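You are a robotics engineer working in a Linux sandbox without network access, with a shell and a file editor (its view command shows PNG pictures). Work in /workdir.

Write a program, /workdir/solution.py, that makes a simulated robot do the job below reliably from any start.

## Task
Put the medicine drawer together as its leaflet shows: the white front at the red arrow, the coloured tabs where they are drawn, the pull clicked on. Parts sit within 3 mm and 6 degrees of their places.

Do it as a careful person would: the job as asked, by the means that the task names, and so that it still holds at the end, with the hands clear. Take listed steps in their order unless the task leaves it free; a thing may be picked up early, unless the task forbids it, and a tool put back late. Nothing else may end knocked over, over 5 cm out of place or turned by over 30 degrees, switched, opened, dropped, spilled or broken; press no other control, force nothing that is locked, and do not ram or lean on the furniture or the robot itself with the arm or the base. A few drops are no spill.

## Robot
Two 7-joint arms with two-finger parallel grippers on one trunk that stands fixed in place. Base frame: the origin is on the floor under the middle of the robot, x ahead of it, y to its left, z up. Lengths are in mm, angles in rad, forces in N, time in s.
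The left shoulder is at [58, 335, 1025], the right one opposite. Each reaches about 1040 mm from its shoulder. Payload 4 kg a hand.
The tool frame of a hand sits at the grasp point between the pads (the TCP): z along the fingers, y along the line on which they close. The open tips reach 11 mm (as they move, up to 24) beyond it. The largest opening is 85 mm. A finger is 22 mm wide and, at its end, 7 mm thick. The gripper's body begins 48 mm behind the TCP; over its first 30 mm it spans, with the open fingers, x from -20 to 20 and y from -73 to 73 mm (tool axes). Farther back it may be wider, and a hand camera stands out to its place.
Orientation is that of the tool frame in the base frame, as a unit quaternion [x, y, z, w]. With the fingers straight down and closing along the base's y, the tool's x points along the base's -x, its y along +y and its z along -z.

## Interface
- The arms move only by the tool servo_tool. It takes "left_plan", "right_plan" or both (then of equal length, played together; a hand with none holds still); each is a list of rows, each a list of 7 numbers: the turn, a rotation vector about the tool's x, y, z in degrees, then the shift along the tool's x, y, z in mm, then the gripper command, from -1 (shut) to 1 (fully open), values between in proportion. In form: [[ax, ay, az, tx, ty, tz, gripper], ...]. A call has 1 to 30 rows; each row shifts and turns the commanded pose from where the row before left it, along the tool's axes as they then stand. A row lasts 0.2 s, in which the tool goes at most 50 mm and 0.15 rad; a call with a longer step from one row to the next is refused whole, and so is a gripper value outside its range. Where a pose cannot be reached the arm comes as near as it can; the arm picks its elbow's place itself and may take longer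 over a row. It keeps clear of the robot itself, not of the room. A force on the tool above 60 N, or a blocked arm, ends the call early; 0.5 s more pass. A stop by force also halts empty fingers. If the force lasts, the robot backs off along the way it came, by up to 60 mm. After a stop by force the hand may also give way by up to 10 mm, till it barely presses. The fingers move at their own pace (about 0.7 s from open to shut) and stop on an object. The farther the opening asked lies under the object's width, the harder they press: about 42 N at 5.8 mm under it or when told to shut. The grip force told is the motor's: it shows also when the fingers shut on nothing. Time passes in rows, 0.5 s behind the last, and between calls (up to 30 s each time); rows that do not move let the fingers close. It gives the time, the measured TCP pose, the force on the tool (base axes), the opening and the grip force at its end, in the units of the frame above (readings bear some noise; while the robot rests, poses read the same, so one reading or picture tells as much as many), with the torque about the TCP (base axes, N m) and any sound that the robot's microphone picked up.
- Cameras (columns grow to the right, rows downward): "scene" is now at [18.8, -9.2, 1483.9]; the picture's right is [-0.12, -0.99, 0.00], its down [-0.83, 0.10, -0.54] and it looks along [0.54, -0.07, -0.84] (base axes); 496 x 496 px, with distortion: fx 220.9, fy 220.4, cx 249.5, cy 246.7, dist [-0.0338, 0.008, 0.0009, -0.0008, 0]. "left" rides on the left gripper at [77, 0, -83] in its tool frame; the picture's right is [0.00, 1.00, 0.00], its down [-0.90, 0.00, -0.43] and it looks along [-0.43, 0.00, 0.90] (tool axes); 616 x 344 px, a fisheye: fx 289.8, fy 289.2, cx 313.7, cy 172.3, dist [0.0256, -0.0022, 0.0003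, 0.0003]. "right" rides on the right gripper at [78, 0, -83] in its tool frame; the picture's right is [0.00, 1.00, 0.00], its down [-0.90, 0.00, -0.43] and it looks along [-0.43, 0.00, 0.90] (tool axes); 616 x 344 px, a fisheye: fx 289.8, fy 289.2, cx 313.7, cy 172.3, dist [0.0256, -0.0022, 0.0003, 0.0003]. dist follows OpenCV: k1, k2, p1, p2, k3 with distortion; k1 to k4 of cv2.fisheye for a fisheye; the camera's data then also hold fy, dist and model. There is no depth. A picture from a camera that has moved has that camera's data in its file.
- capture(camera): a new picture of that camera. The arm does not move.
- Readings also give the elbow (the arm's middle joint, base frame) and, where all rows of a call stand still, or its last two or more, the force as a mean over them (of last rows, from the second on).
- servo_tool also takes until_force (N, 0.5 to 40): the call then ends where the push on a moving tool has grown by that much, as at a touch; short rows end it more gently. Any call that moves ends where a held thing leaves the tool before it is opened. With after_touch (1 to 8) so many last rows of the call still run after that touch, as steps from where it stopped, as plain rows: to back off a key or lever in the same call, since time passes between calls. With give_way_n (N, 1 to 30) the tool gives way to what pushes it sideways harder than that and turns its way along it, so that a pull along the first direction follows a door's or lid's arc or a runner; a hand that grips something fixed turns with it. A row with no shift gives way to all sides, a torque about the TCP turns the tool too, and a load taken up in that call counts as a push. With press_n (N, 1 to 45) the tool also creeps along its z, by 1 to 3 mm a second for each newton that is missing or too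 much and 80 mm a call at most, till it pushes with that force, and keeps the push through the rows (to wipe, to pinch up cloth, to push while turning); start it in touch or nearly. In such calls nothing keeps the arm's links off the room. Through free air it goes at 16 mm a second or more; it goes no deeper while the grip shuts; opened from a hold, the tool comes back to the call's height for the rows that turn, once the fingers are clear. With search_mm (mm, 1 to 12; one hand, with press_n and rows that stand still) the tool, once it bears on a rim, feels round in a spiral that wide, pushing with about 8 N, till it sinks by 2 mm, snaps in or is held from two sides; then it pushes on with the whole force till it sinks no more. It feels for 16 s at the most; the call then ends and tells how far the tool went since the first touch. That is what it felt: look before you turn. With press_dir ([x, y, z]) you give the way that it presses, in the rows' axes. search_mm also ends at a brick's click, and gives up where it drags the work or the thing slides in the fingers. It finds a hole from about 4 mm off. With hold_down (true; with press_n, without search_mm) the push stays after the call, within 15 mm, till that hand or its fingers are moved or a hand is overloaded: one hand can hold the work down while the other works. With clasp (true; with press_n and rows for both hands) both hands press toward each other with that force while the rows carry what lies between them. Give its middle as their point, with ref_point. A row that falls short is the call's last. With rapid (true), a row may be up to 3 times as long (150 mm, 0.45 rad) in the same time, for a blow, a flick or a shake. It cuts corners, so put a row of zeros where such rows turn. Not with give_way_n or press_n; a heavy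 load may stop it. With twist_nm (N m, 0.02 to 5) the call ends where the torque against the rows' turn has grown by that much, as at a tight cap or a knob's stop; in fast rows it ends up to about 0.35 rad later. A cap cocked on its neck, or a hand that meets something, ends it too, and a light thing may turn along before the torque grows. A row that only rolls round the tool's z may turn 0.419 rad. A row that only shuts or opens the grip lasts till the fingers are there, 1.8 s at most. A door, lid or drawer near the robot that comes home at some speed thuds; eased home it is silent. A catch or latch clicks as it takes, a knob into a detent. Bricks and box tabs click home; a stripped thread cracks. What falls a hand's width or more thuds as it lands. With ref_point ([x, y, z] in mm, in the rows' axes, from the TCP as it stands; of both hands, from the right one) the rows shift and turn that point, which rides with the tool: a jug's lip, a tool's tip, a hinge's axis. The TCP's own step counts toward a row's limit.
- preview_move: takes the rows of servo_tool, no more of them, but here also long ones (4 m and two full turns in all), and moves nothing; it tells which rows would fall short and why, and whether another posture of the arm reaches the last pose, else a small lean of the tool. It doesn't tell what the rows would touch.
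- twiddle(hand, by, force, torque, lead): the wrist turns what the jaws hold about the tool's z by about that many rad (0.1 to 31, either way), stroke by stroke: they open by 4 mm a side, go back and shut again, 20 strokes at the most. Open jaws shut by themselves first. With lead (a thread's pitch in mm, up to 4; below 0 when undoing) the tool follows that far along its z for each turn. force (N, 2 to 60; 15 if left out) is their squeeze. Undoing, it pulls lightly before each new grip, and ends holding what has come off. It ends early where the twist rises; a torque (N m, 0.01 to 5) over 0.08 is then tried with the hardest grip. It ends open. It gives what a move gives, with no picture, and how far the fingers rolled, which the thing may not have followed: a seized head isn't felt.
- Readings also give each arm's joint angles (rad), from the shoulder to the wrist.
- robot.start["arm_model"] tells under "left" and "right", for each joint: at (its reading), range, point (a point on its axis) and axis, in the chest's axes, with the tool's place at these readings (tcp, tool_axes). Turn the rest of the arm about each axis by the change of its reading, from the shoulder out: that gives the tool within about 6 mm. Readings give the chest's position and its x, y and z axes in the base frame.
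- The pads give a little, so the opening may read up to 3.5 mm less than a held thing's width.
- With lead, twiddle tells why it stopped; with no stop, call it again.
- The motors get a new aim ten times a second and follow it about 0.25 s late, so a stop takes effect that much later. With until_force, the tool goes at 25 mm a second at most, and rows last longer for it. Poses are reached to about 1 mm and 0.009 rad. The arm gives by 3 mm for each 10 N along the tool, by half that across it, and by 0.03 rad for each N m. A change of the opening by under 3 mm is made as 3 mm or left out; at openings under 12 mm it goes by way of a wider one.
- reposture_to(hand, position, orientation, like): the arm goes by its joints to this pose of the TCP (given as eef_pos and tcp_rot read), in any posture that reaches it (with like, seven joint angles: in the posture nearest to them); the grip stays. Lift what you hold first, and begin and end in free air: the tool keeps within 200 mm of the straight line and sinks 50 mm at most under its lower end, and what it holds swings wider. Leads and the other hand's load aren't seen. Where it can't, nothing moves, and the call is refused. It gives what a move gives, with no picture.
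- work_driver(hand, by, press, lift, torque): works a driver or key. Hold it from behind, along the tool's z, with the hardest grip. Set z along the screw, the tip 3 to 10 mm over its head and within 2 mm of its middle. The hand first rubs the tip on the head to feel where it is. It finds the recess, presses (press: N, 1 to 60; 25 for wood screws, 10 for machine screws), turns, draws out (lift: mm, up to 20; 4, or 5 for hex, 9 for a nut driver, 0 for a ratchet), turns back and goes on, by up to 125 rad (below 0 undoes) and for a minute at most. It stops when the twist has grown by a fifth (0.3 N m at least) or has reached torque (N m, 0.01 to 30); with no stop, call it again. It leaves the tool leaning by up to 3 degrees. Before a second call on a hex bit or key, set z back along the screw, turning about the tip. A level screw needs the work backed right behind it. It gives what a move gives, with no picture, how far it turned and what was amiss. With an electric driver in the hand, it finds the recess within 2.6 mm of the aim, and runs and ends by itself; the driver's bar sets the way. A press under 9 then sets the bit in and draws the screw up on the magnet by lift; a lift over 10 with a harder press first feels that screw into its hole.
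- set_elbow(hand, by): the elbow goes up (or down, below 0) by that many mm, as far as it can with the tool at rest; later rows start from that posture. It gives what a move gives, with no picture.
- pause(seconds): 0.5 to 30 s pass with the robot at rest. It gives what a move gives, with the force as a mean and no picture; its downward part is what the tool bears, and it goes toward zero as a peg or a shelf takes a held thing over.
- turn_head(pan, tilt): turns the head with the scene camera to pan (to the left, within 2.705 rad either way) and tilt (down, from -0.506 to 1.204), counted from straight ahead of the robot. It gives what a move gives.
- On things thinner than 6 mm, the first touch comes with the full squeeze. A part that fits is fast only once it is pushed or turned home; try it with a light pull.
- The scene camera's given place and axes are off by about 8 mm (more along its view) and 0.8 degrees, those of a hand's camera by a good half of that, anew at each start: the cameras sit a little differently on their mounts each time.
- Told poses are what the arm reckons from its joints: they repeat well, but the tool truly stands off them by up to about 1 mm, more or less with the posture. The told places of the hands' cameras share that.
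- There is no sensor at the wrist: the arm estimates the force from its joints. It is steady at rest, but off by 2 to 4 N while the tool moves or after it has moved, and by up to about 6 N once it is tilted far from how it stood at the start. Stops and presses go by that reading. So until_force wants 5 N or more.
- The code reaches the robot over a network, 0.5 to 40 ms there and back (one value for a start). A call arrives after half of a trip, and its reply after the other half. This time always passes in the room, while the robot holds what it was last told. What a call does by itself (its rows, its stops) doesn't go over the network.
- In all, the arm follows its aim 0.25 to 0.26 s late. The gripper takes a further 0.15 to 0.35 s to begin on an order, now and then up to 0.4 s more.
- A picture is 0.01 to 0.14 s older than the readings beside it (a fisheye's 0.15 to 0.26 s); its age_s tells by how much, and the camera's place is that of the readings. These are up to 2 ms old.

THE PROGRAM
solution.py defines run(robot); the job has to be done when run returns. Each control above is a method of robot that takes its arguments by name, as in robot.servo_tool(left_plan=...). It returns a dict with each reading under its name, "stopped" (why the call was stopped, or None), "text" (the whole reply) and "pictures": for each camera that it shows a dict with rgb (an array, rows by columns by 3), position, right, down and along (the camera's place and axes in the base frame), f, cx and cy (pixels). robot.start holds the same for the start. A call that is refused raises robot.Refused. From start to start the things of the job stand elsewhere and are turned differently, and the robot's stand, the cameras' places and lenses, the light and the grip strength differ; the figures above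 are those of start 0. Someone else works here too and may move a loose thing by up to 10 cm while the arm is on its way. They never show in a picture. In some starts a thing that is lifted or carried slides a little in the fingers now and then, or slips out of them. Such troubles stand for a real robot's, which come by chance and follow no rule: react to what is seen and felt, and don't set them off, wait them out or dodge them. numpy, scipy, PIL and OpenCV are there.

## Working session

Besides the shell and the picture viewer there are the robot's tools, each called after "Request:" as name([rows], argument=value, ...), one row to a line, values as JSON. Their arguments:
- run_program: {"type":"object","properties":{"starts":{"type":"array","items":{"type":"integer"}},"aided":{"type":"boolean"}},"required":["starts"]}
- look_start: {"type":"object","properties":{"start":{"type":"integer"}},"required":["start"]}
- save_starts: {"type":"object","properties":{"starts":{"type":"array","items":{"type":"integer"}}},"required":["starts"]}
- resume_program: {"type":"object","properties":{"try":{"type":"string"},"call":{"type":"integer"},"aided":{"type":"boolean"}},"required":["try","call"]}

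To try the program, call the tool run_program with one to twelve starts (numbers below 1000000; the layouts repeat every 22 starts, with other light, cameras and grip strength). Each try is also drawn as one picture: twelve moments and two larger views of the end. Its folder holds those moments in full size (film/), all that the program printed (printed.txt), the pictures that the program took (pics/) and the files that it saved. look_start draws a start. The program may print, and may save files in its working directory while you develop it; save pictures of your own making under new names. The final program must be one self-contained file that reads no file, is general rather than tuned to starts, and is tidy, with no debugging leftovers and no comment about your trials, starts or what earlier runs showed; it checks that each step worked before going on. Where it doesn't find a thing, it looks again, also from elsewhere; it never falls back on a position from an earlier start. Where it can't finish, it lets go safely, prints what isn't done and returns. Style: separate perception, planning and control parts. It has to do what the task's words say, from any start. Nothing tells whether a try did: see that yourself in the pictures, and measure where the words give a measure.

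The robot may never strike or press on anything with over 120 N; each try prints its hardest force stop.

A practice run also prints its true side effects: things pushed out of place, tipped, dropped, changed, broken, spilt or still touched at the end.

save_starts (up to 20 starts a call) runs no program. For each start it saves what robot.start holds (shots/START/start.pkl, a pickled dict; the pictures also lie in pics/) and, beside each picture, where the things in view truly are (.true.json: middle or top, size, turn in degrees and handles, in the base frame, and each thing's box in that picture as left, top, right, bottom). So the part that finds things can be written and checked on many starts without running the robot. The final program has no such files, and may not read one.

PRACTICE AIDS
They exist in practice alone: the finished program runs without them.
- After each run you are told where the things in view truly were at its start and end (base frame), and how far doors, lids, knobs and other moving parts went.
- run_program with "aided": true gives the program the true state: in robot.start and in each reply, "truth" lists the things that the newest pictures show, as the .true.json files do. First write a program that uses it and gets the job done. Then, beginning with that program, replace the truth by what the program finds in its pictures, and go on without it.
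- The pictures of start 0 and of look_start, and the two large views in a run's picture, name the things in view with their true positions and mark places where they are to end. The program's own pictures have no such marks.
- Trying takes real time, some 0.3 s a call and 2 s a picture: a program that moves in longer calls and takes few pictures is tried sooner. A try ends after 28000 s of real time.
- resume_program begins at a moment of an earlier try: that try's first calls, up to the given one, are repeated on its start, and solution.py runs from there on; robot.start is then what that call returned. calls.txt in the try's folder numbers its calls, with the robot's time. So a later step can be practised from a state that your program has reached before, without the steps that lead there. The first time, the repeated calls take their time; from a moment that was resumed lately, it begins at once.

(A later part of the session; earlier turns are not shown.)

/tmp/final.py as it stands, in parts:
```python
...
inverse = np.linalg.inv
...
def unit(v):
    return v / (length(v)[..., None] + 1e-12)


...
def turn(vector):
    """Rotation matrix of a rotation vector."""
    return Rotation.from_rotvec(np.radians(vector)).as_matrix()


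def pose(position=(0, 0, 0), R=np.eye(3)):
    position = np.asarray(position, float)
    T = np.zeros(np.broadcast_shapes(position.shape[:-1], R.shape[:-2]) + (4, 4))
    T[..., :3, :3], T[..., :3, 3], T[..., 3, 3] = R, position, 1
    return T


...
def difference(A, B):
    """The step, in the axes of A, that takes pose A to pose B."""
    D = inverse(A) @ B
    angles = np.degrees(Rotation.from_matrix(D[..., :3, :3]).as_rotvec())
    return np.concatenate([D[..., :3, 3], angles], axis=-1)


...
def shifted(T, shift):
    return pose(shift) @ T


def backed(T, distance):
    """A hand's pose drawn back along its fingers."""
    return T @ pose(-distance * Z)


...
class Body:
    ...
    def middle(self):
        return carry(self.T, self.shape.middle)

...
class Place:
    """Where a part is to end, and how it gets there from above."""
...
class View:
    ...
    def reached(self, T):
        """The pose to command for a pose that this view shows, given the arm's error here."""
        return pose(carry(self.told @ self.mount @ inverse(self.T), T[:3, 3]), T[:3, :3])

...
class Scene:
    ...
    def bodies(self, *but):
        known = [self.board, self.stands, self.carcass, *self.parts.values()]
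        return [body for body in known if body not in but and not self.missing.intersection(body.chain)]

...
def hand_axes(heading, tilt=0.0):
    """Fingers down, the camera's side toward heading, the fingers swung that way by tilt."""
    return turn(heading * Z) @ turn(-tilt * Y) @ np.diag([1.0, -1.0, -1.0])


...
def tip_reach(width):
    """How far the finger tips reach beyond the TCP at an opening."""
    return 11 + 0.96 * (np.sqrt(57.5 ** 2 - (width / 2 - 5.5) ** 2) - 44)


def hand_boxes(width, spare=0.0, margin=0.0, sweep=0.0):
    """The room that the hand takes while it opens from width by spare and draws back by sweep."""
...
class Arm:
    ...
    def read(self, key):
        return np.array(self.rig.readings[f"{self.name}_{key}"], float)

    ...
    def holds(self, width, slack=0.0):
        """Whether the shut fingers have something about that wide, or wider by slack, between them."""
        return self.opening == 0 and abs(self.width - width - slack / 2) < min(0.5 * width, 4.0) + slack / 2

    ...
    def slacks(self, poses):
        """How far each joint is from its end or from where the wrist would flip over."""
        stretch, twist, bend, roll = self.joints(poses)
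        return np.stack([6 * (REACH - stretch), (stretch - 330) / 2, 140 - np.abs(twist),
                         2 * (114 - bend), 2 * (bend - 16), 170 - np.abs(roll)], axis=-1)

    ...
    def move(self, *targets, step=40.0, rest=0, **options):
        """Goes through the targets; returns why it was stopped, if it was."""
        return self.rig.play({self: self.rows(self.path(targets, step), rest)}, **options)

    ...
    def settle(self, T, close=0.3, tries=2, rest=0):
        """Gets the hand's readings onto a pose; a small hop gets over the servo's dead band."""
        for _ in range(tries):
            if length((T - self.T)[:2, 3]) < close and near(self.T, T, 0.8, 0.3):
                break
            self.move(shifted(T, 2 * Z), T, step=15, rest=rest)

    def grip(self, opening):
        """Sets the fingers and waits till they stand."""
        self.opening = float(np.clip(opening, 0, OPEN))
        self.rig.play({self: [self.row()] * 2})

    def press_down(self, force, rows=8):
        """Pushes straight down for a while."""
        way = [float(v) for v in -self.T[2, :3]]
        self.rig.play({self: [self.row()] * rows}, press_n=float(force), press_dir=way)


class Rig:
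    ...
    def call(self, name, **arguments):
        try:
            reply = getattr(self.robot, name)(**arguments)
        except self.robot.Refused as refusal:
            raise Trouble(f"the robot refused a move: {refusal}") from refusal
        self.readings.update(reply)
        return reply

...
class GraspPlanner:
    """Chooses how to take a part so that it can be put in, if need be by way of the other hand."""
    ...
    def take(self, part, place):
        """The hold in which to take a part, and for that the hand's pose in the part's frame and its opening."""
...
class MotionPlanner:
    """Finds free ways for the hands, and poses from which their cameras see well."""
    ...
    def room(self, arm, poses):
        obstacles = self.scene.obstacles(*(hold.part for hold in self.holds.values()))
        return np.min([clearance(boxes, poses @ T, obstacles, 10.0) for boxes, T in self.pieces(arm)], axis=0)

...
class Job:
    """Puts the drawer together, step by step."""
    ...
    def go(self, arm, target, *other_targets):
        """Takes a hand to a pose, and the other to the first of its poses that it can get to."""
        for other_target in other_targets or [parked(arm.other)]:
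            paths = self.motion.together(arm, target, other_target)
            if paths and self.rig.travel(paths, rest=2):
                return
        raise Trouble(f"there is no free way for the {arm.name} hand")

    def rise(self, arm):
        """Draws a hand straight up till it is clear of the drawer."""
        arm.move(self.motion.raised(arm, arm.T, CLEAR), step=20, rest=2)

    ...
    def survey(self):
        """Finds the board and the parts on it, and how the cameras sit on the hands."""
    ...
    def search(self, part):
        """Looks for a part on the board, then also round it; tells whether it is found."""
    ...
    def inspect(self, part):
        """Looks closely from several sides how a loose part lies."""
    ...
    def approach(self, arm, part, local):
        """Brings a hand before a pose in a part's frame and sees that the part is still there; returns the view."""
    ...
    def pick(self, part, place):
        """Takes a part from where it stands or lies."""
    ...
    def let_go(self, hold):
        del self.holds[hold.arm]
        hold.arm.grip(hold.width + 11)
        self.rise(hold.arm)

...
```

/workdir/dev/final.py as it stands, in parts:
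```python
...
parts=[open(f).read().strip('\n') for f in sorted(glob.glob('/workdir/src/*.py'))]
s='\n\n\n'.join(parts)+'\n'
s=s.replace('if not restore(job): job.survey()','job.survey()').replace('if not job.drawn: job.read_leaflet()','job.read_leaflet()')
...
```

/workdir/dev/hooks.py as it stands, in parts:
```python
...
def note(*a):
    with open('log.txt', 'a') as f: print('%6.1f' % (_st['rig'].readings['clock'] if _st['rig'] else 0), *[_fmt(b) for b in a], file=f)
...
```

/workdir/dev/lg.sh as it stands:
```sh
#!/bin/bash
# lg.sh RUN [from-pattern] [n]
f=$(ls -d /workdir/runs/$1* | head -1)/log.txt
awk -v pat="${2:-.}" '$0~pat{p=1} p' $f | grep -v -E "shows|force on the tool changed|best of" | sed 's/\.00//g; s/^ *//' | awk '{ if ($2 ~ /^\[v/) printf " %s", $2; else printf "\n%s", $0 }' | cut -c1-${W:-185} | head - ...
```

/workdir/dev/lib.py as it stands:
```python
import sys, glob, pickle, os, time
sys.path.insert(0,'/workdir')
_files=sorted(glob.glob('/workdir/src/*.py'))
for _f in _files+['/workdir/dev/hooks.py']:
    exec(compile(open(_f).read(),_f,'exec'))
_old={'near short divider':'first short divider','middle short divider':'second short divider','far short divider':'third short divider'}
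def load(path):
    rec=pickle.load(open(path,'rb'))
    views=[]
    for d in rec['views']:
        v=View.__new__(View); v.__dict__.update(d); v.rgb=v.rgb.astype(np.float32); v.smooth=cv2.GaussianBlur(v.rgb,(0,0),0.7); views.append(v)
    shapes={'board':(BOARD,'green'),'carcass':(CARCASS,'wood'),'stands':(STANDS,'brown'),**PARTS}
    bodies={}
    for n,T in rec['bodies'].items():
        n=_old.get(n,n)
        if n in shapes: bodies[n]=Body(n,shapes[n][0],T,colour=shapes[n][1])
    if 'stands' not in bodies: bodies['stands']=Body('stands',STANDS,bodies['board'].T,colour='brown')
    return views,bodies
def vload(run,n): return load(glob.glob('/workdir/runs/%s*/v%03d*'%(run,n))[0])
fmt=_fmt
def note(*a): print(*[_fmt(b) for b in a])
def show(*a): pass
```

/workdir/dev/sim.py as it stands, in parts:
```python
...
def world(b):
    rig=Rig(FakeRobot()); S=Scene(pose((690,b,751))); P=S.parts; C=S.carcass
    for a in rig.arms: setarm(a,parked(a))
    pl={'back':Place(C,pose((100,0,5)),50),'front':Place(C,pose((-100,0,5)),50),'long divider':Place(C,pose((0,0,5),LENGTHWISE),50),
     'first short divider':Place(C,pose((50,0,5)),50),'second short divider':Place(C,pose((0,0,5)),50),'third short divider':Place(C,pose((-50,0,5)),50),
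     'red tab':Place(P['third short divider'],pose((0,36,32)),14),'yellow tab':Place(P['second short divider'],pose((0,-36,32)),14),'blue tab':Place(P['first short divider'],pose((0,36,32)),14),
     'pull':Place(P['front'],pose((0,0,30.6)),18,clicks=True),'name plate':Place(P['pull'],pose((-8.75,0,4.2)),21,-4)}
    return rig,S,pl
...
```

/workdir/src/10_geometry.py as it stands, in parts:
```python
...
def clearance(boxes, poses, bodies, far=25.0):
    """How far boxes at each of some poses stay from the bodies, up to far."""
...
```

View /tmp/a.png

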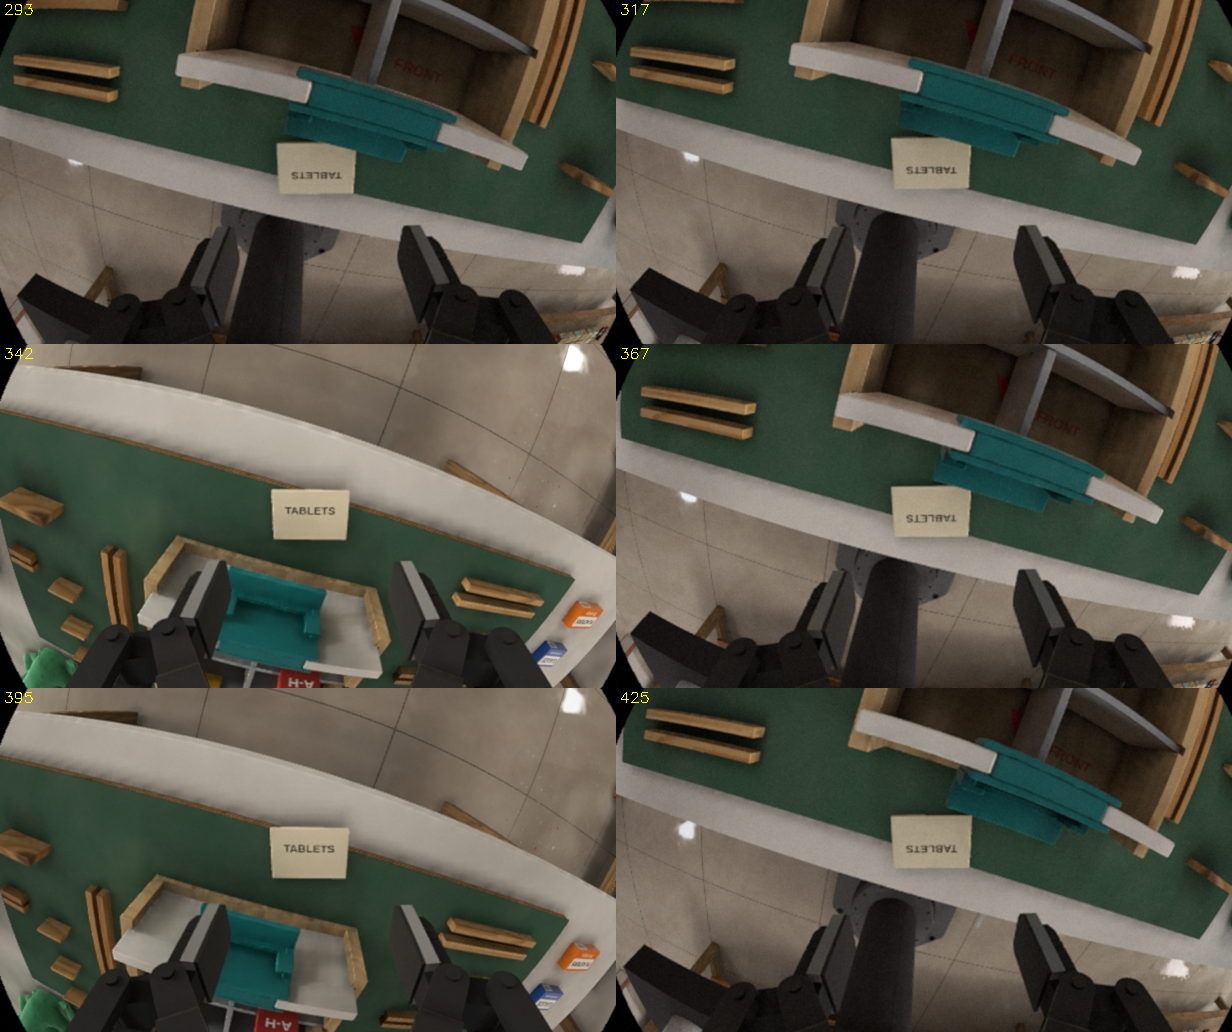

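```bash
cd /workdir && ls -t dev | head -12; ls runs | grep -E "^03[34]"; diff <(cat src/*.py) runs/034*/solution.py | grep '^>' | tail -130 | cut -c3-; W=170 dev/lg.sh 034 . 200 | grep -E "PICK|felt|gripped|reached|RESULT|EXP" | head -60
```

```text
pe2.py
plate_end.py
t33.py
t36.py
pinch_x.py
follow_t.py
moved.py
held_t.py
final.py
drops.py
alike.py
crops.py
033_start17
034_start17
def directions(count):
SIGHTS = directions(1500)
def spans(start, end, gaps):
    cuts = [c + s * (half + PLAY) for c, half in gaps for s in (-1, 1)]
        """Moves the arms along their paths {arm: poses} through free air; they have to arrive."""
            start, end = (arm.leaned(backed(T, back), limit=REACH) for T in (arm.T, target))
        """Takes a hand to a pose, and the other to the first of its poses to which there is a way."""
            if paths:
                return self.rig.travel(paths, rest=2)
        if len(views) < 2 or not self.scene.find(views, part, 1, close=True):


# ---- dev hooks
import pickle as _pk, traceback as _tb
np.set_printoptions(precision=2, suppress=True, linewidth=220, legacy='1.25')
_st = {'n': 0, 'rig': None, 'calls': 0}
def _fmt(a):
    if isinstance(a, (float, np.floating)): return '%.2f' % a
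    if isinstance(a, (list, tuple)): return '[' + ' '.join(_fmt(b) for b in a) + ']'
    if isinstance(a, np.ndarray): return _fmt([float(b) for b in a.ravel()]) if a.ndim else '%.2f' % a
    return str(a)[:int(300)]
def note(*a):
    with open('log.txt', 'a') as f: print('%6.1f' % (_st['rig'].readings['clock'] if _st['rig'] else 0), *[_fmt(b) for b in a], file=f)
def overlay(view, bodies, s=2):
    im = np.clip((view.rgb[..., ::-1] / 255) ** 0.85 * 255, 0, 255).astype(np.uint8)
    im = cv2.resize(im, None, fx=s, fy=s, interpolation=cv2.INTER_CUBIC)
    for e in visible_edges(view, bodies):
        e.match(2); px, _ = e.locate()
        for p, o, w in zip((px + 0.5) * s - 0.5, e.offsets, e.weights):
            cv2.circle(im, (int(p[0] * 8), int(p[1] * 8)), 5, (255, 0, 255) if abs(o) < 0.8 and w > 0.2 else (0, 0, 255), -1, cv2.LINE_AA, 3)
    return im
def show(tag, views, bodies):
    _st['n'] += 1
    rec = dict(views=[{k: (v.astype(np.uint8) if k == 'rgb' else v) for k, v in w.__dict__.items() if k != 'smooth'} for w in views], bodies={b.name: b.T for b in bodies if b.name != 'fixture'})
    _pk.dump(rec, open('v%03d_%s.pkl' % (_st['n'], tag), 'wb')); note('  [v%03d_%s]' % (_st['n'], tag))
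_init = Rig.__init__
def _init2(self, robot):
    if _STATE: robot.start.setdefault('arm_model', _STATE['arm_model'])
    _init(self, robot); _st['rig'] = self
Rig.__init__ = _init2
_call = Rig.call
def _call2(self, name, **k):
    r = _call(self, name, **k); _st['calls'] += 1
    odd = [l for l in r['text'].split('\n') if l.strip() != 'taken' and not any(l.startswith(p) for p in ('clock', 'left_', 'right_', 'chest', 'head', 'pictures', 'left joints', 'right joints', 'capture taken'))]
    if odd: note('    >', name, ' | '.join(odd))
    return r
Rig.call = _call2
_run = run
def run(robot):
    try: _run(robot)
    except Exception: open('log.txt','a').write(_tb.format_exc()[-1200:]); print(_tb.format_exc()[-200:])
_STATE = None
def describe(h):
    g=h.grasp; return '%s w%.1f tip%s z%s x%s'%(h.arm.name[0],h.width,_fmt(carry(g,tip_reach(h.width)*Z).round(0)),_fmt(g[:3,2]),_fmt(g[:3,0].round(1)))
def checkpoint(job):
    S = job.scene; B = [S.board, S.carcass, *S.parts.values()]
    rec = dict(bodies={b.name: (b.local.tolist(), b.base.name if b.base else None) if not b.base or b.base in B else (b.T.tolist(), None) for b in B}, missing=[b.name for b in S.missing], done=[b.name for b in job.done], drawn=job.drawn, strayed=[b.name for b in S.strayed], mounts=[a.mount.tolist() for a in job.rig.arms], openings=[a.opening for a in job.rig.arms], arm_model=job.rig.readings['arm_model'])
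    _pk.dump(rec, open('state_%d.pkl' % _st['calls'], 'wb')); note('checkpoint at call', _st['calls'])
def restore(job):
    if _STATE is None: return False
    job.set_up(np.array(_STATE['bodies']['board'][0])); S = job.scene
    B = {b.name: b for b in [S.board, S.carcass, *S.parts.values()]}
    for n, (l, b) in _STATE['bodies'].items(): B[n].put(np.array(l), B.get(b))
    if not S.carcass.base: S.carcass.put_at(S.carcass.T, S.board)
    S.missing.update(B[n] for n in _STATE['missing']); S.strayed.update(B[n] for n in _STATE['strayed'])
    job.done.update(B[n] for n in _STATE.get('done', [n for n in S.parts if B[n].base not in (None, S.board)])); job.drawn = _STATE.get('drawn')
    for a, m, o in zip(job.rig.arms, _STATE['mounts'], _STATE['openings']): a.mount[:] = m; a.opening = o
    return True
from numpy import array
_STATE = {'bodies': {'board': ([[0.9999994043326365, 0.0010840461707292846, 0.00012719382971028924, 690.5118055168142], [-0.0010840213466139625, 0.9999993934216468, -0.00019507449827398007, -81.15598242998527], [-0.00012740522232012653, 0.0001949365012479046, 0.999999972883835, 751.4035007096259], [0.0, 0.0, 0.0, 1.0]], None), 'carcass': ([[0.999993149250298, 0.003697941197454796, 0.00016335045466687835, 0.49524585061014514], [-0.003698019549045973, 0.9999930461471923, 0.00048198410948176553, 0.8639470657385065], [-0.00016156696985688852, -0.0004825848807039756, 0.999999870503965, -0.002984727173882913], [0.0, 0.0, 0.0, 1.0]], 'board'), 'back': ([[0.9999950952617214, 0.0004507037334701913, -0.0030994061758909436, 100.22654737031547], [-0.0004481541724142064, 0.9999995607151785, 0.0008232419382280814, 0.2570498386609725], [0.003099775852583966, -0.0008218488886321026, 0.9999948579638137, 5.026844236628859], [0.0, 0.0, 0.0, 1.0]], 'carcass'), 'front':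 ([[0.9999995481851053, 0.0009502729161779607, -2.4717781720872306e-05, -99.88303374201021], [-0.0009502673232024351, 0.9999995231137319, 0.00022530939121142475, 0.14833044909560156], [2.493187534552665e-05, -0.0002252858009130158, 0.9999999743123529, 4.944673056718641], [0.0, 0.0, 0.0, 1.0]], 'carcass'), 'long divider': ([[0.0007820011606425279, -0.999999691179206, -7.820277211663005e-05, -0.2656149766229553], [0.9999963668810808, 0.0007817968187628803, 0.0025797322280644254, -0.15033315783043827], [-0.0025796702927110273, -8.021984159315153e-05, 0.999996669427432, 4.990667570914719], [0.0, 0.0, 0.0, 1.0]], 'carcass'), 'first short divider': ([[0.9999896737627876, 8.67044885389269e-05, -0.004543660432205999, 50.25127889838258], [-8.145866716835208e-05, 0.9999993300058737, 0.0011547087461485977, 0.4496105645432553], [0.004543757506411446, -0.001154326701829304, 0.9999890108384129, 5.102936058030307], [0.0, 0.0, 0.0, 1.0]], 'carcass'), 'second short divider': ([[0.9999986383151435, -0.0004983493331254487, 0.0015732182936049814, 0.3797785629688926], [0.0004993496850712383, 0.9999996733727355, -0.0006355346663787277, 0.006089844697336937], [-0.0015729010614718253, 0.0006363193870402575, 0.9999985605389072, 4.872682357207078], [0.0, 0.0, 0.0, 1.0]], 'carcass'), 'third short divider': ([[0.9999970885891166, 8.133653684614051e-05, 0.0024116794269828826, -49.64698933990991], [-8.115534106908676e-05, 0.9999999938770997, -7.523037827943754e-05, 0.10289681972566656], [-0.0024116855311948487, 7.503443858645027e-05, 0.9999970890671296, 4.825212121876006], [0.0, 0.0, 0.0, 1.0]], 'carcass'), 'red tab': ([[0.9999480071511935, 0.004338338036963648, 0.009228316067181079, -0.23625663243000083], [-0.004338489090146983, 0.999990588705259, -3.650486803374576e-06, 36.11642677002751], [-0.009228245053824339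, -3.638665157372667e-05, 0.9999574181780138, 31.985035999133228], [0.0, 0.0, 0.0, 1.0]], 'third short divider'), 'yellow tab': ([[0.9999982987467988, 0.0009249414581460728, -0.0015959281962803786, 0.30351794391430575], [-0.0009226585404680901, 0.9999985510303848, 0.0014306076846263504, -36.719582063733], [0.0015972491121867707, -0.0014291327540201738, 0.999997703184785, 32.05677194417137], [0.0, 0.0, 0.0, 1.0]], 'second short divider'), 'blue tab': ([[0.9999730001091153, 0.004282840234484959, 0.005971292347600197, 0.20817319565541934], [-0.004283462982934963, 0.9999908217437141, 9.150522037077202e-05, 35.34980759473122], [-0.005970845639309204, -0.0001170805594710349, 0.9999821674882476, 31.440240723132327], [0.0, 0.0, 0.0, 1.0]], 'first short divider'), 'pull': ([[0.9999811571056798, -0.0034028764135924606, 0.005109389953622209, -0.42249886646314444], [0.0034395674764152143, 0.9999682392070933, -0.007189572493543097, 0.438831847379187], [-0.005084762448683924, 0.007207011112697203, 0.9999611013342773, 30.85805058992092], [0.0, 0.0, 0.0, 1.0]], 'front'), 'name plate': ([[0.9999877081222096, -0.0005986852200378641, -0.00492190821712602, -19.987716843619463], [0.0005987562133545844, 0.9999998206616255, 1.2950433641194738e-05, -268.07459786032274], [0.004921899581205788, -1.5897297582612276e-05, 0.999987887252535, 0.007103741971199689], [0.0, 0.0, 0.0, 1.0]], 'board')}, 'missing': ['name plate'], 'done': ['front', 'red tab', 'third short divider', 'back', 'yellow tab', 'second short divider', 'blue tab', 'first short divider', 'pull', 'long divider'], 'drawn': {'red': (-50, 36), 'yellow': (0, -36), 'blue': (50, 36)}, 'strayed': ['yellow tab', 'second short divider', 'pull'], 'mounts': [[[0.999996299627118, -0.002704160112965884, 0.0002970692776642058, 3.398509194409062], [0.0026983703569443324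, 0.9998341093048445, 0.018013124881752184, -3.16610982611196], [-0.0003457303704503321, -0.018012256623540526, 0.9998377063713089, -2.6093379083949486], [0.0, 0.0, 0.0, 1.0]], [[0.9999989424886823, -0.0012129515592163966, -0.0008023528098143444, -1.792358408723539], [0.0012181506707855375, 0.9999780586727837, 0.006511396313657747, -2.8458087499745424], [0.0007944371968174739, -0.006512366814395934, 0.9999784787424251, 6.963062819160654], [0.0, 0.0, 0.0, 1.0]]], 'openings': [21.8, 13.0], 'arm_model': {'left': {'at': [0.41783, 0.69045, -0.3824, 0.77423, 0.2412, 1.70955, 2.4576], 'range': [[-3.05433, 3.05433], [-2.19911, 2.19911], [-3.05433, 3.05433], [0.03491, 2.53073], [-3.05433, 3.05433], [-2.04204, 2.04204], [-3.05433, 3.05433]], 'point': [[60.0, 330.0, -128.4], [62.2, 334.9, 0.0], [187.2, 286.4, 162.2], [305.6, 227.3, 325.9], [461.5, 92.2, 356.2], [542.7, 25.7, 370.8], [542.4, 25.4, 203.4]], 'axis': [[0.0, 0.0, -1.0], [0.4058, 0.914, 0.0], [0.5821, -0.2584, 0.7709], [0.6394, 0.7312, -0.2377], [0.7674, -0.6262, 0.1381], [0.6323, 0.7747, -0.0011], [-0.0008, -0.0008, -1.0]], 'slides': [False, False, False, False, False, False, False], 'tcp': [542.3, 25.3, 61.3], 'tool_axes': [[-1.0, 0.0006, 0.0008], [0.0006, 1.0, -0.0008], [-0.0008, -0.0008, -1.0]]}, 'right': {'at': [-0.78871, 0.66759, -1.52105, 1.6078, 0.66881, 1.51093, 2.37382], 'range': [[-3.05433, 3.05433], [-2.19911, 2.19911], [-3.05433, 3.05433], [0.03491, 2.53073], [-3.05433, 3.05433], [-2.04204, 2.04204], [-3.05433, 3.05433]], 'point': [[60.0, -330.0, -128.4], [56.2, -333.8, 0.0], [143.5, -430.7, 165.2], [232.0, -519.3, 334.4], [378.6, -371.4, 325.8], [454.7, -297.9, 319.5], [454.7, -297.9, 152.0]], 'axis': [[0.0, 0.0, 1.0], [0.7095, 0.7047, 0.0], [-0.4363, 0.4393, -0.7853], [-0.5174, 0.5915, 0.6184], [-0.7195, -0.6919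, 0.0599], [-0.6932, 0.7207, -0.0006], [-0.0004, 0.0006, 1.0]], 'slides': [False, False, False, False, False, False, False], 'tcp': [454.7, -298.0, 10.0], 'tool_axes': [[-1.0, 0.0019, -0.0004], [0.0019, 1.0, -0.0006], [0.0004, -0.0006, -1.0]]}}}
_st["calls"] = 380

def _run(robot):
    job = Job(robot); restore(job); S = job.scene; part = S.parts['name plate']
    place = leaflet(S.carcass, S.parts, job.drawn)[-1][part]
    job.search(part); job.inspect(part)
    for k in range(10):
        try:
            hold = job.pick(part, place); arm = hold.arm
            job.rig.call('pause', seconds=25); note('TRIAL', describe(hold), arm.width)
            arm.move(shifted(arm.T, -21 * Z), step=5); job.let_go(hold)
        except Trouble as t:
            note('TRIAL', t); job.holds.clear(); S.missing.add(part); job.search(part); job.inspect(part)
943.9 PICK name plate r w50.0 tip[-1 0 18] z[-1 0 0] x[-0 0 -1] 22 skew 0 [v003_pick]
963.5 reached [0.23 0.53 0.34 -0.34 0.23 -0.08] [-0.60 0.50 1.20]
967.6 felt down [-0.28 0.33 1.94 -0.11 0.12 0.04]
970.7 gripped 49.90 50 [-0.50 1.30 4.20] [0.32 -0.07 -0.16 0.12 0.11 0.04]
1002.3 PICK name plate r w50.0 tip[-1 0 26] z[-1 0 0] x[-0 0 -1] 22 skew 0 [v004_pick]
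1007.4 reached [-0.86 0.37 -0.15 -0 -0.34 0.03] [0.20 0.40 0.50]
1011.3 felt down [0.33 0.07 1.95 0.12 0.11 -0.08]
1013.5 gripped 49.90 50 [-1.40 0 6.20] [1.03 0.16 0.05 0 0 0.03]
1045.5 PICK name plate r w50.0 tip[-1 0 6] z[-1 0 0] x[-0 0 -1] 22 skew 0 [v005_pick]
1050.9 reached [0.50 -0.02 -0.44 0 0.23 0.31] [0.30 -0.10 0.80]
1054.8 felt down [0.10 0.18 1.76 0.12 0 0.31]
1057.9 gripped 49.90 50 [0.30 0 5.20] [1.40 0.87 -0.04 0.12 0 0.31]
1089.9 PICK name plate r w36.0 tip[-1 -12 18] z[-1 0 0] x[0 1 0] 12 skew 0 [v006_pick]
1097.9 reached [-0.30 -0.87 -0.07 -0 0.16 -0.11] [-1 -0.20 1.50]
1102.1 felt down [0.01 0.63 0.93 -0 0.16 0.38]
1104.7 gripped 35.50 36 [-1.30 -0.70 3.40] [-0.09 0.43 -0.37 -0 0 0.22]
1136.3 PICK name plate r w36.0 tip[-1 16 18] z[-1 0 0] x[0 1 0] 12 skew 0 [v007_pick]
1141.5 reached [0.40 -0.53 0.50 0.16 -0 -0.07] [0.10 0.50 0.30]
1145.0 felt down [0.32 0.57 1.10 -0 0 -0.07]
1147.6 gripped 36 36 [-1.90 2.40 8.90] [0.10 -0.73 -0.10 -0 0 -0.07]
1179.6 PICK name plate r w36.0 tip[-1 -12 18] z[-1 0 0] x[-0 -1 0] 12 skew 0 [v008_pick]
1191.3 reached [-0.30 0.26 -0.04 0.32 -0.16 0.06] [0.70 0.70 0.70]
1194.8 felt down [-0.01 -0.25 1.56 -0.08 -0.08 0.06]
1197.2 gripped 35.50 36 [-0.20 0.80 -1] [-0.30 0.36 0.36 0 -0.16 0.06]
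1228.8 PICK name plate r w36.0 tip[-1 16 18] z[-1 0 0] x[-0 -1 0] 12 skew 0 [v009_pick]
1234.1 reached [0.32 0.06 -0.13 -0.08 -0.08 -0.02] [0.20 0.50 1.70]
1237.0 felt down [0.21 -0.64 1.87 0 -0.16 -0.02]
1239.4 gripped 36 36 [-2.30 0.60 7.80] [0.21 -0.84 0.57 -0.08 -0.08 -0.02]
1271.7 PICK name plate r w50.0 tip[-1 0 34] z[-1 0 0] x[-0 0 -1] 22 skew 0 [v010_pick]
1280.3 reached [-0.89 1.10 0.58 -0.23 -0.22 0.08] [0.60 -0.50 0.20]
1284.2 felt down [0.89 -0.23 2.08 0 0 -0.49]
1291.4 gripped 0 50 [-0.60 1.60 11.50] [2.87 -1.27 -4.52 0.12 0.57 -0.49]
1333.8 PICK name plate r w50.0 tip[-1 0 14] z[-1 0 0] x[-0 0 -1] 22 skew 0 [v013_pick]
1352.4 reached [0.24 0.10 0.13 -0.23 0.12 -0.16] [-0.50 0.50 -0.50]
1356.3 felt down [0.73 -0.20 2.03 0 0.11 -0.04]
1358.9 gripped 25.20 50 [0 -1 2.90] [3.04 0.48 -5.07 0.12 0.34 0.19]
1399.7 PICK name plate r w36.0 tip[-1 8 18] z[-1 0 0] x[0 1 0] 12 skew 0 [v016_pick]
1416.1 reached [-0.58 0.29 0.22 0 0.16 0.06] [-0.40 0 0.80]
1419.8 felt down [0.52 0.49 0.92 0 0 0.06]
1422.6 gripped 36 36 [-1.40 1.30 6] [0.22 0.19 -0.28 0 0 0.06]
```

```bash
cd /workdir && cat dev/build.sh; cat > dev/pinch_y.py <<'EOF'
def _trial(job, part, variant, width):
    arm, S = job.rig.right, job.scene
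    across = unit(part.T[:3, 1 if width == 50 else 2] * (1, 1, 0))
    Ts = [backed(pose(np.r_[part.middle[:2], S.level], np.c_[np.cross(s * across, -Z), s * across, -Z]), tip_reach(width)) for s in (-1, 1)]
    T = min(Ts, key=arm.strain); local = inverse(part.T) @ T
    arm.opening = width + 20
    view = job.approach(arm, part, local); T = view.reached(part.T @ local)
    arm.move(backed(T, 28), step=25); arm.move(T, until_force=10); arm.settle(T, 0.5, 1)
    out = []
    for op in variant.split():
        if op == 'feel': arm.move(backed(T, -4.5), step=1.0, until_force=6)
        elif op == 'shut': arm.grip(0)
        elif op == 'lift': arm.move(shifted(arm.T, 15 * Z), step=8, rest=2)
        elif op[0] == 'p':
            f, w = op[1:].split(':'); arm.opening = 0 if w == 'shut' else width + float(w); arm.press_down(float(f), 6)
        else: arm.grip(width + float(op))
        out.append('%s(w%.1f z%.1f f%.0f g%.0f)' % (op, arm.width, difference(T, arm.T)[2], arm.read('ft_force')[2], arm.read('grasp_force')))
    truth = job.rig.call('capture', camera='right')['truth']
    z = [t for t in truth if 'name plate' in str(t)]
    ok = abs(arm.width - width) < 1.2 and arm.read('grasp_force') > 5
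    note('TRIAL', '|%s|%d|%d|' % (variant, width, ok), *out, str(z)[:110])
    arm.move(backed(T, 1.0), step=4); arm.grip(width + 12); arm.move(backed(T, 40), step=20)

def _run(robot):
    job = Job(robot); job.survey(); S = job.scene; part = S.parts['name plate']
    job.drawn = {'red': (-50, 36), 'yellow': (0, -36), 'blue': (50, 36)}
    place = Place(S.carcass, pose((-100, 0, 60)), 21)
    hold = job.pick(part, place); arm = hold.arm; job.rise(arm)
    job.go(arm, S.board.T @ pose((40, -270, 25), turn(20 * Y)) @ hold.grasp)
    arm.move(shifted(arm.T, -23 * Z), step=5); job.let_go(hold)
    S.missing.add(part); job.search(part); job.inspect(part)
    for variant, width in _VARIANTS:
        for _ in range(2):
            try:
                _trial(job, part, variant, width); break
            except Trouble as t:
                note('LOST', t); job.holds.clear(); S.missing.add(part); job.search(part); job.inspect(part)
EOF
cat > /tmp/var.py <<'EOF'
_VARIANTS = [('8 feel 2 shut lift', 50), ('8 feel 2 -1.5 lift shut', 50), ('8 feel p8:2 p8:shut lift', 50), ('8 2 -1.5 lift shut', 50), ('8 feel 2 -1.5 shut lift', 50), ('8 feel 2 shut lift', 36)] * 3
EOF
dev/build.sh dev/pinch_y.py /tmp/var.py
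```

```text
#!/bin/bash
cd /workdir; cat src/*.py dev/hooks.py "$@" > solution.py; python3 -m py_compile solution.py
```

Request:
run_program(starts=[44,46,51,52], aided=true)

```text
start 44: the program ran to its end; ended at 45 s after 22 calls; force stops 0; side effects: med label is still touched; picture: runs/040_start44/film.png
truly, at the start (base frame, mm): drawer front middle [560.0, 225.0, 786.0], turned -90.0 degrees; drawer back middle [620.0, 225.0, 776.0], turned 90.0 degrees; long divider middle [680.0, -115.0, 774.0], turned 0.0 degrees; short divider middle [680.0, 225.0, 774.0], turned -90.0 degrees; red index tab middle [680.0, -180.0, 775.0], turned -90.0 degrees; short divider middle [800.0, 225.0, 774.0], turned -90.0 degrees; yellow index tab middle [740.0, -180.0, 775.0], turned -90.0 degrees; short divider middle [740.0, 225.0, 774.0], turned -90.0 degrees; blue index tab middle [800.0, -180.0, 775.0], turned -90.0 degrees; name plate middle [670.0, -248.0, 769.0], turned -90.0 degrees; teal pull middle [580.0, -205.0, 779.0], turned -90.0 degrees; folded green t-shirt middle [661.0, -425.0, 771.0], turned -89.0 degrees; medicine drawer carcass middle [690.0, 20.0, 778.0], turned -90.0 degrees; folded green t-shirt middle [660.0, -434.0, 750.0], turned -91.0 degrees; drawer parts board middle [680.0, 20.0, 760.0], turned -90.0 degrees
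truly, at the end (base frame, mm): drawer front middle [560.0, 225.0, 786.0], turned -90.0 degrees; drawer back middle [620.0, 225.0, 776.0], turned 90.0 degrees; long divider middle [680.0, -115.0, 774.0], turned 0.0 degrees; short divider middle [680.0, 225.0, 774.0], turned -90.0 degrees; red index tab middle [680.0, -180.0, 775.0], turned -90.0 degrees; short divider middle [800.0, 225.0, 774.0], turned -90.0 degrees; yellow index tab middle [740.0, -180.0, 775.0], turned -90.0 degrees; short divider middle [740.0, 225.0, 774.0], turned -90.0 degrees; blue index tab middle [800.0, -180.0, 775.0], turned -90.0 degrees; name plate middle [737.0, -250.0, 791.0], turned -93.0 degrees; teal pull middle [580.0, -205.0, 779.0], turned -90.0 degrees; folded green t-shirt middle [661.0, -425.0, 771.0], turned -89.0 degrees; folded green t-shirt middle [660.0, -434.0, 750.0], turned -91.0 degrees; green t-shirt middle [964.0, -289.0, 777.0], its own corners (two of the hem, then the upper outer ends) [[884.0, -289.0, 742.0], [958.0, -278.0, 741.0], [1013.0, -383.0, 741.0], [910.0, -207.0, 741.0]], the middle of its top edge [1048.0, -303.0, 745.0], 19% lying open; medicine drawer carcass middle [690.0, 20.0, 778.0], turned -90.0 degrees; drawer parts board middle [680.0, 20.0, 760.0], turned -90.0 degrees
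n.py", line 1373, in travel
    raise Trouble(f"the {arm.name} hand did not get to its place ({stopped or 'out of reach'})")
<run_path>.Trouble: the right hand did not get to its place (out of reach)

start 46: the program ran to its end; ended at 45 s after 23 calls; force stops 0; side effects: med label is still touched; picture: runs/040_start46/film.png
truly, at the start (base frame, mm): drawer front middle [560.0, 225.0, 786.0], turned -90.0 degrees; drawer back middle [620.0, 225.0, 776.0], turned 90.0 degrees; long divider middle [680.0, -115.0, 774.0], turned 0.0 degrees; short divider middle [680.0, 225.0, 774.0], turned -90.0 degrees; red index tab middle [680.0, -180.0, 775.0], turned -90.0 degrees; short divider middle [800.0, 225.0, 774.0], turned -90.0 degrees; yellow index tab middle [740.0, -180.0, 775.0], turned -90.0 degrees; short divider middle [740.0, 225.0, 774.0], turned -90.0 degrees; blue index tab middle [800.0, -180.0, 775.0], turned -90.0 degrees; name plate middle [670.0, -248.0, 769.0], turned -90.0 degrees; teal pull middle [580.0, -205.0, 779.0], turned -90.0 degrees; medicine drawer carcass middle [690.0, 20.0, 778.0], turned -90.0 degrees; drawer parts board middle [680.0, 20.0, 760.0], turned -90.0 degrees; folded green t-shirt middle [661.0, -425.0, 771.0], turned -89.0 degrees; plaster pack middle [565.0, 420.0, 748.0], turned -87.0 degrees; folded green t-shirt middle [660.0, -434.0, 750.0], turned -91.0 degrees
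truly, at the end (base frame, mm): drawer front middle [560.0, 225.0, 786.0], turned -90.0 degrees; drawer back middle [620.0, 225.0, 776.0], turned 90.0 degrees; long divider middle [680.0, -115.0, 774.0], turned 0.0 degrees; short divider middle [680.0, 225.0, 774.0], turned -90.0 degrees; red index tab middle [680.0, -180.0, 775.0], turned -90.0 degrees; short divider middle [800.0, 225.0, 774.0], turned -90.0 degrees; yellow index tab middle [740.0, -180.0, 775.0], turned -90.0 degrees; short divider middle [740.0, 225.0, 774.0], turned -90.0 degrees; blue index tab middle [800.0, -180.0, 775.0], turned -90.0 degrees; name plate middle [738.0, -250.0, 792.0], turned -93.0 degrees; teal pull middle [580.0, -205.0, 779.0], turned -90.0 degrees; folded green t-shirt middle [661.0, -425.0, 771.0], turned -89.0 degrees; folded green t-shirt middle [660.0, -434.0, 750.0], turned -91.0 degrees; green t-shirt middle [964.0, -289.0, 777.0], its own corners (two of the hem, then the upper outer ends) [[884.0, -289.0, 742.0], [958.0, -278.0, 741.0], [1013.0, -383.0, 741.0], [910.0, -207.0, 741.0]], the middle of its top edge [1048.0, -303.0, 745.0], 19% lying open; medicine drawer carcass middle [690.0, 20.0, 778.0], turned -90.0 degrees; drawer parts board middle [680.0, 20.0, 760.0], turned -90.0 degrees
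n.py", line 1373, in travel
    raise Trouble(f"the {arm.name} hand did not get to its place ({stopped or 'out of reach'})")
<run_path>.Trouble: the right hand did not get to its place (out of reach)

start 51: the program ran to its end; ended at 54 s after 23 calls; force stops 0; side effects: med label is still touched; picture: runs/040_start51/film.png
truly, at the start (base frame, mm): drawer front middle [560.0, 225.0, 786.0], turned -90.0 degrees; drawer back middle [620.0, 225.0, 776.0], turned 90.0 degrees; long divider middle [680.0, -115.0, 774.0], turned 0.0 degrees; short divider middle [680.0, 225.0, 774.0], turned -90.0 degrees; red index tab middle [680.0, -180.0, 775.0], turned -90.0 degrees; short divider middle [800.0, 225.0, 774.0], turned -90.0 degrees; yellow index tab middle [740.0, -180.0, 775.0], turned -90.0 degrees; short divider middle [740.0, 225.0, 774.0], turned -90.0 degrees; blue index tab middle [800.0, -180.0, 775.0], turned -90.0 degrees; name plate middle [670.0, -248.0, 769.0], turned -90.0 degrees; teal pull middle [580.0, -205.0, 779.0], turned -90.0 degrees; folded green t-shirt middle [661.0, -425.0, 771.0], turned -89.0 degrees; medicine drawer carcass middle [690.0, 20.0, 778.0], turned -90.0 degrees; drawer parts board middle [680.0, 20.0, 760.0], turned -90.0 degrees; folded green t-shirt middle [660.0, -434.0, 750.0], turned -91.0 degrees; plaster pack middle [565.0, 420.0, 748.0], turned -87.0 degrees
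truly, at the end (base frame, mm): drawer front middle [560.0, 225.0, 786.0], turned -90.0 degrees; drawer back middle [620.0, 225.0, 776.0], turned 90.0 degrees; long divider middle [680.0, -115.0, 774.0], turned 0.0 degrees; short divider middle [680.0, 225.0, 774.0], turned -90.0 degrees; red index tab middle [680.0, -180.0, 775.0], turned -90.0 degrees; short divider middle [800.0, 225.0, 774.0], turned -90.0 degrees; yellow index tab middle [740.0, -180.0, 775.0], turned -90.0 degrees; short divider middle [740.0, 225.0, 774.0], turned -90.0 degrees; blue index tab middle [800.0, -180.0, 775.0], turned -90.0 degrees; name plate middle [737.0, -251.0, 792.0], turned -93.0 degrees; teal pull middle [580.0, -205.0, 779.0], turned -90.0 degrees; folded green t-shirt middle [661.0, -425.0, 771.0], turned -89.0 degrees; folded green t-shirt middle [660.0, -434.0, 750.0], turned -91.0 degrees; green t-shirt middle [964.0, -289.0, 777.0], its own corners (two of the hem, then the upper outer ends) [[884.0, -289.0, 742.0], [958.0, -278.0, 741.0], [1013.0, -383.0, 741.0], [910.0, -207.0, 741.0]], the middle of its top edge [1048.0, -303.0, 745.0], 19% lying open; medicine drawer carcass middle [690.0, 20.0, 778.0], turned -90.0 degrees; drawer parts board middle [680.0, 20.0, 760.0], turned -90.0 degrees
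n.py", line 1373, in travel
    raise Trouble(f"the {arm.name} hand did not get to its place ({stopped or 'out of reach'})")
<run_path>.Trouble: the right hand did not get to its place (out of reach)

start 52: the program ran to its end; ended at 45 s after 23 calls; force stops 0; side effects: med label is still touched; picture: runs/040_start52/film.png
truly, at the start (base frame, mm): drawer front middle [560.0, 225.0, 786.0], turned -90.0 degrees; drawer back middle [620.0, 225.0, 776.0], turned 90.0 degrees; long divider middle [680.0, -115.0, 774.0], turned 0.0 degrees; short divider middle [680.0, 225.0, 774.0], turned -90.0 degrees; red index tab middle [680.0, -180.0, 775.0], turned -90.0 degrees; short divider middle [800.0, 225.0, 774.0], turned -90.0 degrees; yellow index tab middle [740.0, -180.0, 775.0], turned -90.0 degrees; short divider middle [740.0, 225.0, 774.0], turned -90.0 degrees; blue index tab middle [800.0, -180.0, 775.0], turned -90.0 degrees; name plate middle [670.0, -248.0, 769.0], turned -90.0 degrees; teal pull middle [580.0, -205.0, 779.0], turned -90.0 degrees; medicine drawer carcass middle [690.0, 20.0, 778.0], turned -90.0 degrees; drawer parts board middle [680.0, 20.0, 760.0], turned -90.0 degrees; plaster pack middle [565.0, 420.0, 748.0], turned -87.0 degrees; gauze pack middle [640.0, 415.0, 748.0], turned -94.0 degrees; folded green t-shirt middle [661.0, -425.0, 771.0], turned -89.0 degrees
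truly, at the end (base frame, mm): drawer front middle [560.0, 225.0, 786.0], turned -90.0 degrees; drawer back middle [620.0, 225.0, 776.0], turned 90.0 degrees; long divider middle [680.0, -115.0, 774.0], turned 0.0 degrees; short divider middle [680.0, 225.0, 774.0], turned -90.0 degrees; red index tab middle [680.0, -180.0, 775.0], turned -90.0 degrees; short divider middle [800.0, 225.0, 774.0], turned -90.0 degrees; yellow index tab middle [740.0, -180.0, 775.0], turned -90.0 degrees; short divider middle [740.0, 225.0, 774.0], turned -90.0 degrees; blue index tab middle [800.0, -180.0, 775.0], turned -90.0 degrees; name plate middle [739.0, -251.0, 791.0], turned -93.0 degrees; teal pull middle [580.0, -205.0, 779.0], turned -90.0 degrees; folded green t-shirt middle [661.0, -425.0, 771.0], turned -89.0 degrees; folded green t-shirt middle [660.0, -434.0, 750.0], turned -91.0 degrees; green t-shirt middle [964.0, -289.0, 777.0], its own corners (two of the hem, then the upper outer ends) [[884.0, -289.0, 742.0], [958.0, -278.0, 741.0], [1013.0, -383.0, 741.0], [910.0, -207.0, 741.0]], the middle of its top edge [1048.0, -303.0, 745.0], 19% lying open; medicine drawer carcass middle [690.0, 20.0, 778.0], turned -90.0 degrees; drawer parts board middle [680.0, 20.0, 760.0], turned -90.0 degrees
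n.py", line 1373, in travel
    raise Trouble(f"the {arm.name} hand did not get to its place ({stopped or 'out of reach'})")
<run_path>.Trouble: the right hand did not get to its place (out of reach)
```

```bash
cd /workdir && sed -i 's/pose((40, -270, 25), turn(20 \* Y))/pose((-42, -180, 25), turn(-20 * Y))/' dev/pinch_y.py && dev/build.sh dev/pinch_y.py /tmp/var.py && cd dev && python3 - <<'EOF'
from sim import *
rig,S,pl=world(20)
part=S.parts['name plate']; G=GraspPlanner(S,rig.arms); M=MotionPlanner(S,rig.holds)
hold,local,op=G.take(part,Place(S.carcass, pose((-100, 0, 60)), 21)); arm=hold.arm; rig.holds[arm]=hold
for p in ((-42,-180),(-120,-110),(-120,-130),(-100,-130),(-110,-140)):
    T=S.board.T@pose((*p,25),turn(-20*Y))@hold.grasp
    H=[backed(pose((690+p[0]-19,20+p[1],751.5),hand_axes(h)),tip_reach(50)) for h in (0,90,-90)]
    print(p,arm.slacks(T).min(),M.room(arm,np.array([T,shifted(T,-15*Z)])),clearance(hand_boxes(50,20,0,70),np.array(H),S.bodies(part,S.board)))
EOF
```

```text
plans [1.44 0.96]
(-42, -180) 2.1186986466833417 [10.    0.82] [-6.5 -3.  -3. ]
(-120, -110) -14.09054834994598 [7.06 7.06] [7.  6.5 6.5]
(-120, -130) -15.612033221178098 [3.27 3.27] [ 7.  -8.5 -8.5]
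(-100, -130) -11.087051539553272 [-9.54 -9.54] [-7.  -5.5 -5.5]
(-110, -140) -13.901502288357293 [-1.28 -6.07] [-2.5  0.   0. ]
```

```bash
cd /workdir && sed -i 's/pose((-42, -180, 25), turn(-20 \* Y))/pose((-152, -125, 25), turn(20 * Y))/' dev/pinch_y.py && dev/build.sh dev/pinch_y.py /tmp/var.py && cd dev && python3 - <<'EOF'
from sim import *
rig,S,pl=world(20)
part=S.parts['name plate']; G=GraspPlanner(S,rig.arms); M=MotionPlanner(S,rig.holds)
hold,local,op=G.take(part,Place(S.carcass, pose((-100, 0, 60)), 21)); arm=hold.arm; rig.holds[arm]=hold
for p in ((-152,-125),(-152,-110)):
    T=S.board.T@pose((*p,25),turn(20*Y))@hold.grasp
    H=[backed(pose((690+p[0]+19,20+p[1],751.5),hand_axes(h)),tip_reach(50)) for h in (0,90,-90)]
    print(p,arm.slacks(T).min(),M.room(arm,np.array([T,shifted(T,-15*Z)])),clearance(hand_boxes(50,20,0,70),np.array(H),S.bodies(part,S.board)),clearance(hand_boxes(36,20,0,70),np.array(H),S.bodies(part,S.board)))
EOF
```

```text
plans [1.44 0.96]
(-152, -125) 83.47816190646219 [10.    2.65] [ 1. -6. -6.] [ 1. -6. -6.]
(-152, -110) 83.16259310294805 [10.    3.74] [1.  6.5 6.5] [1.   4.55 4.55]
```

```bash
cd /workdir && sed -i 's/pose((-152, -125, 25)/pose((-157, -108, 25)/' dev/pinch_y.py && dev/build.sh dev/pinch_y.py /tmp/var.py
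```

```text
(no output)
```

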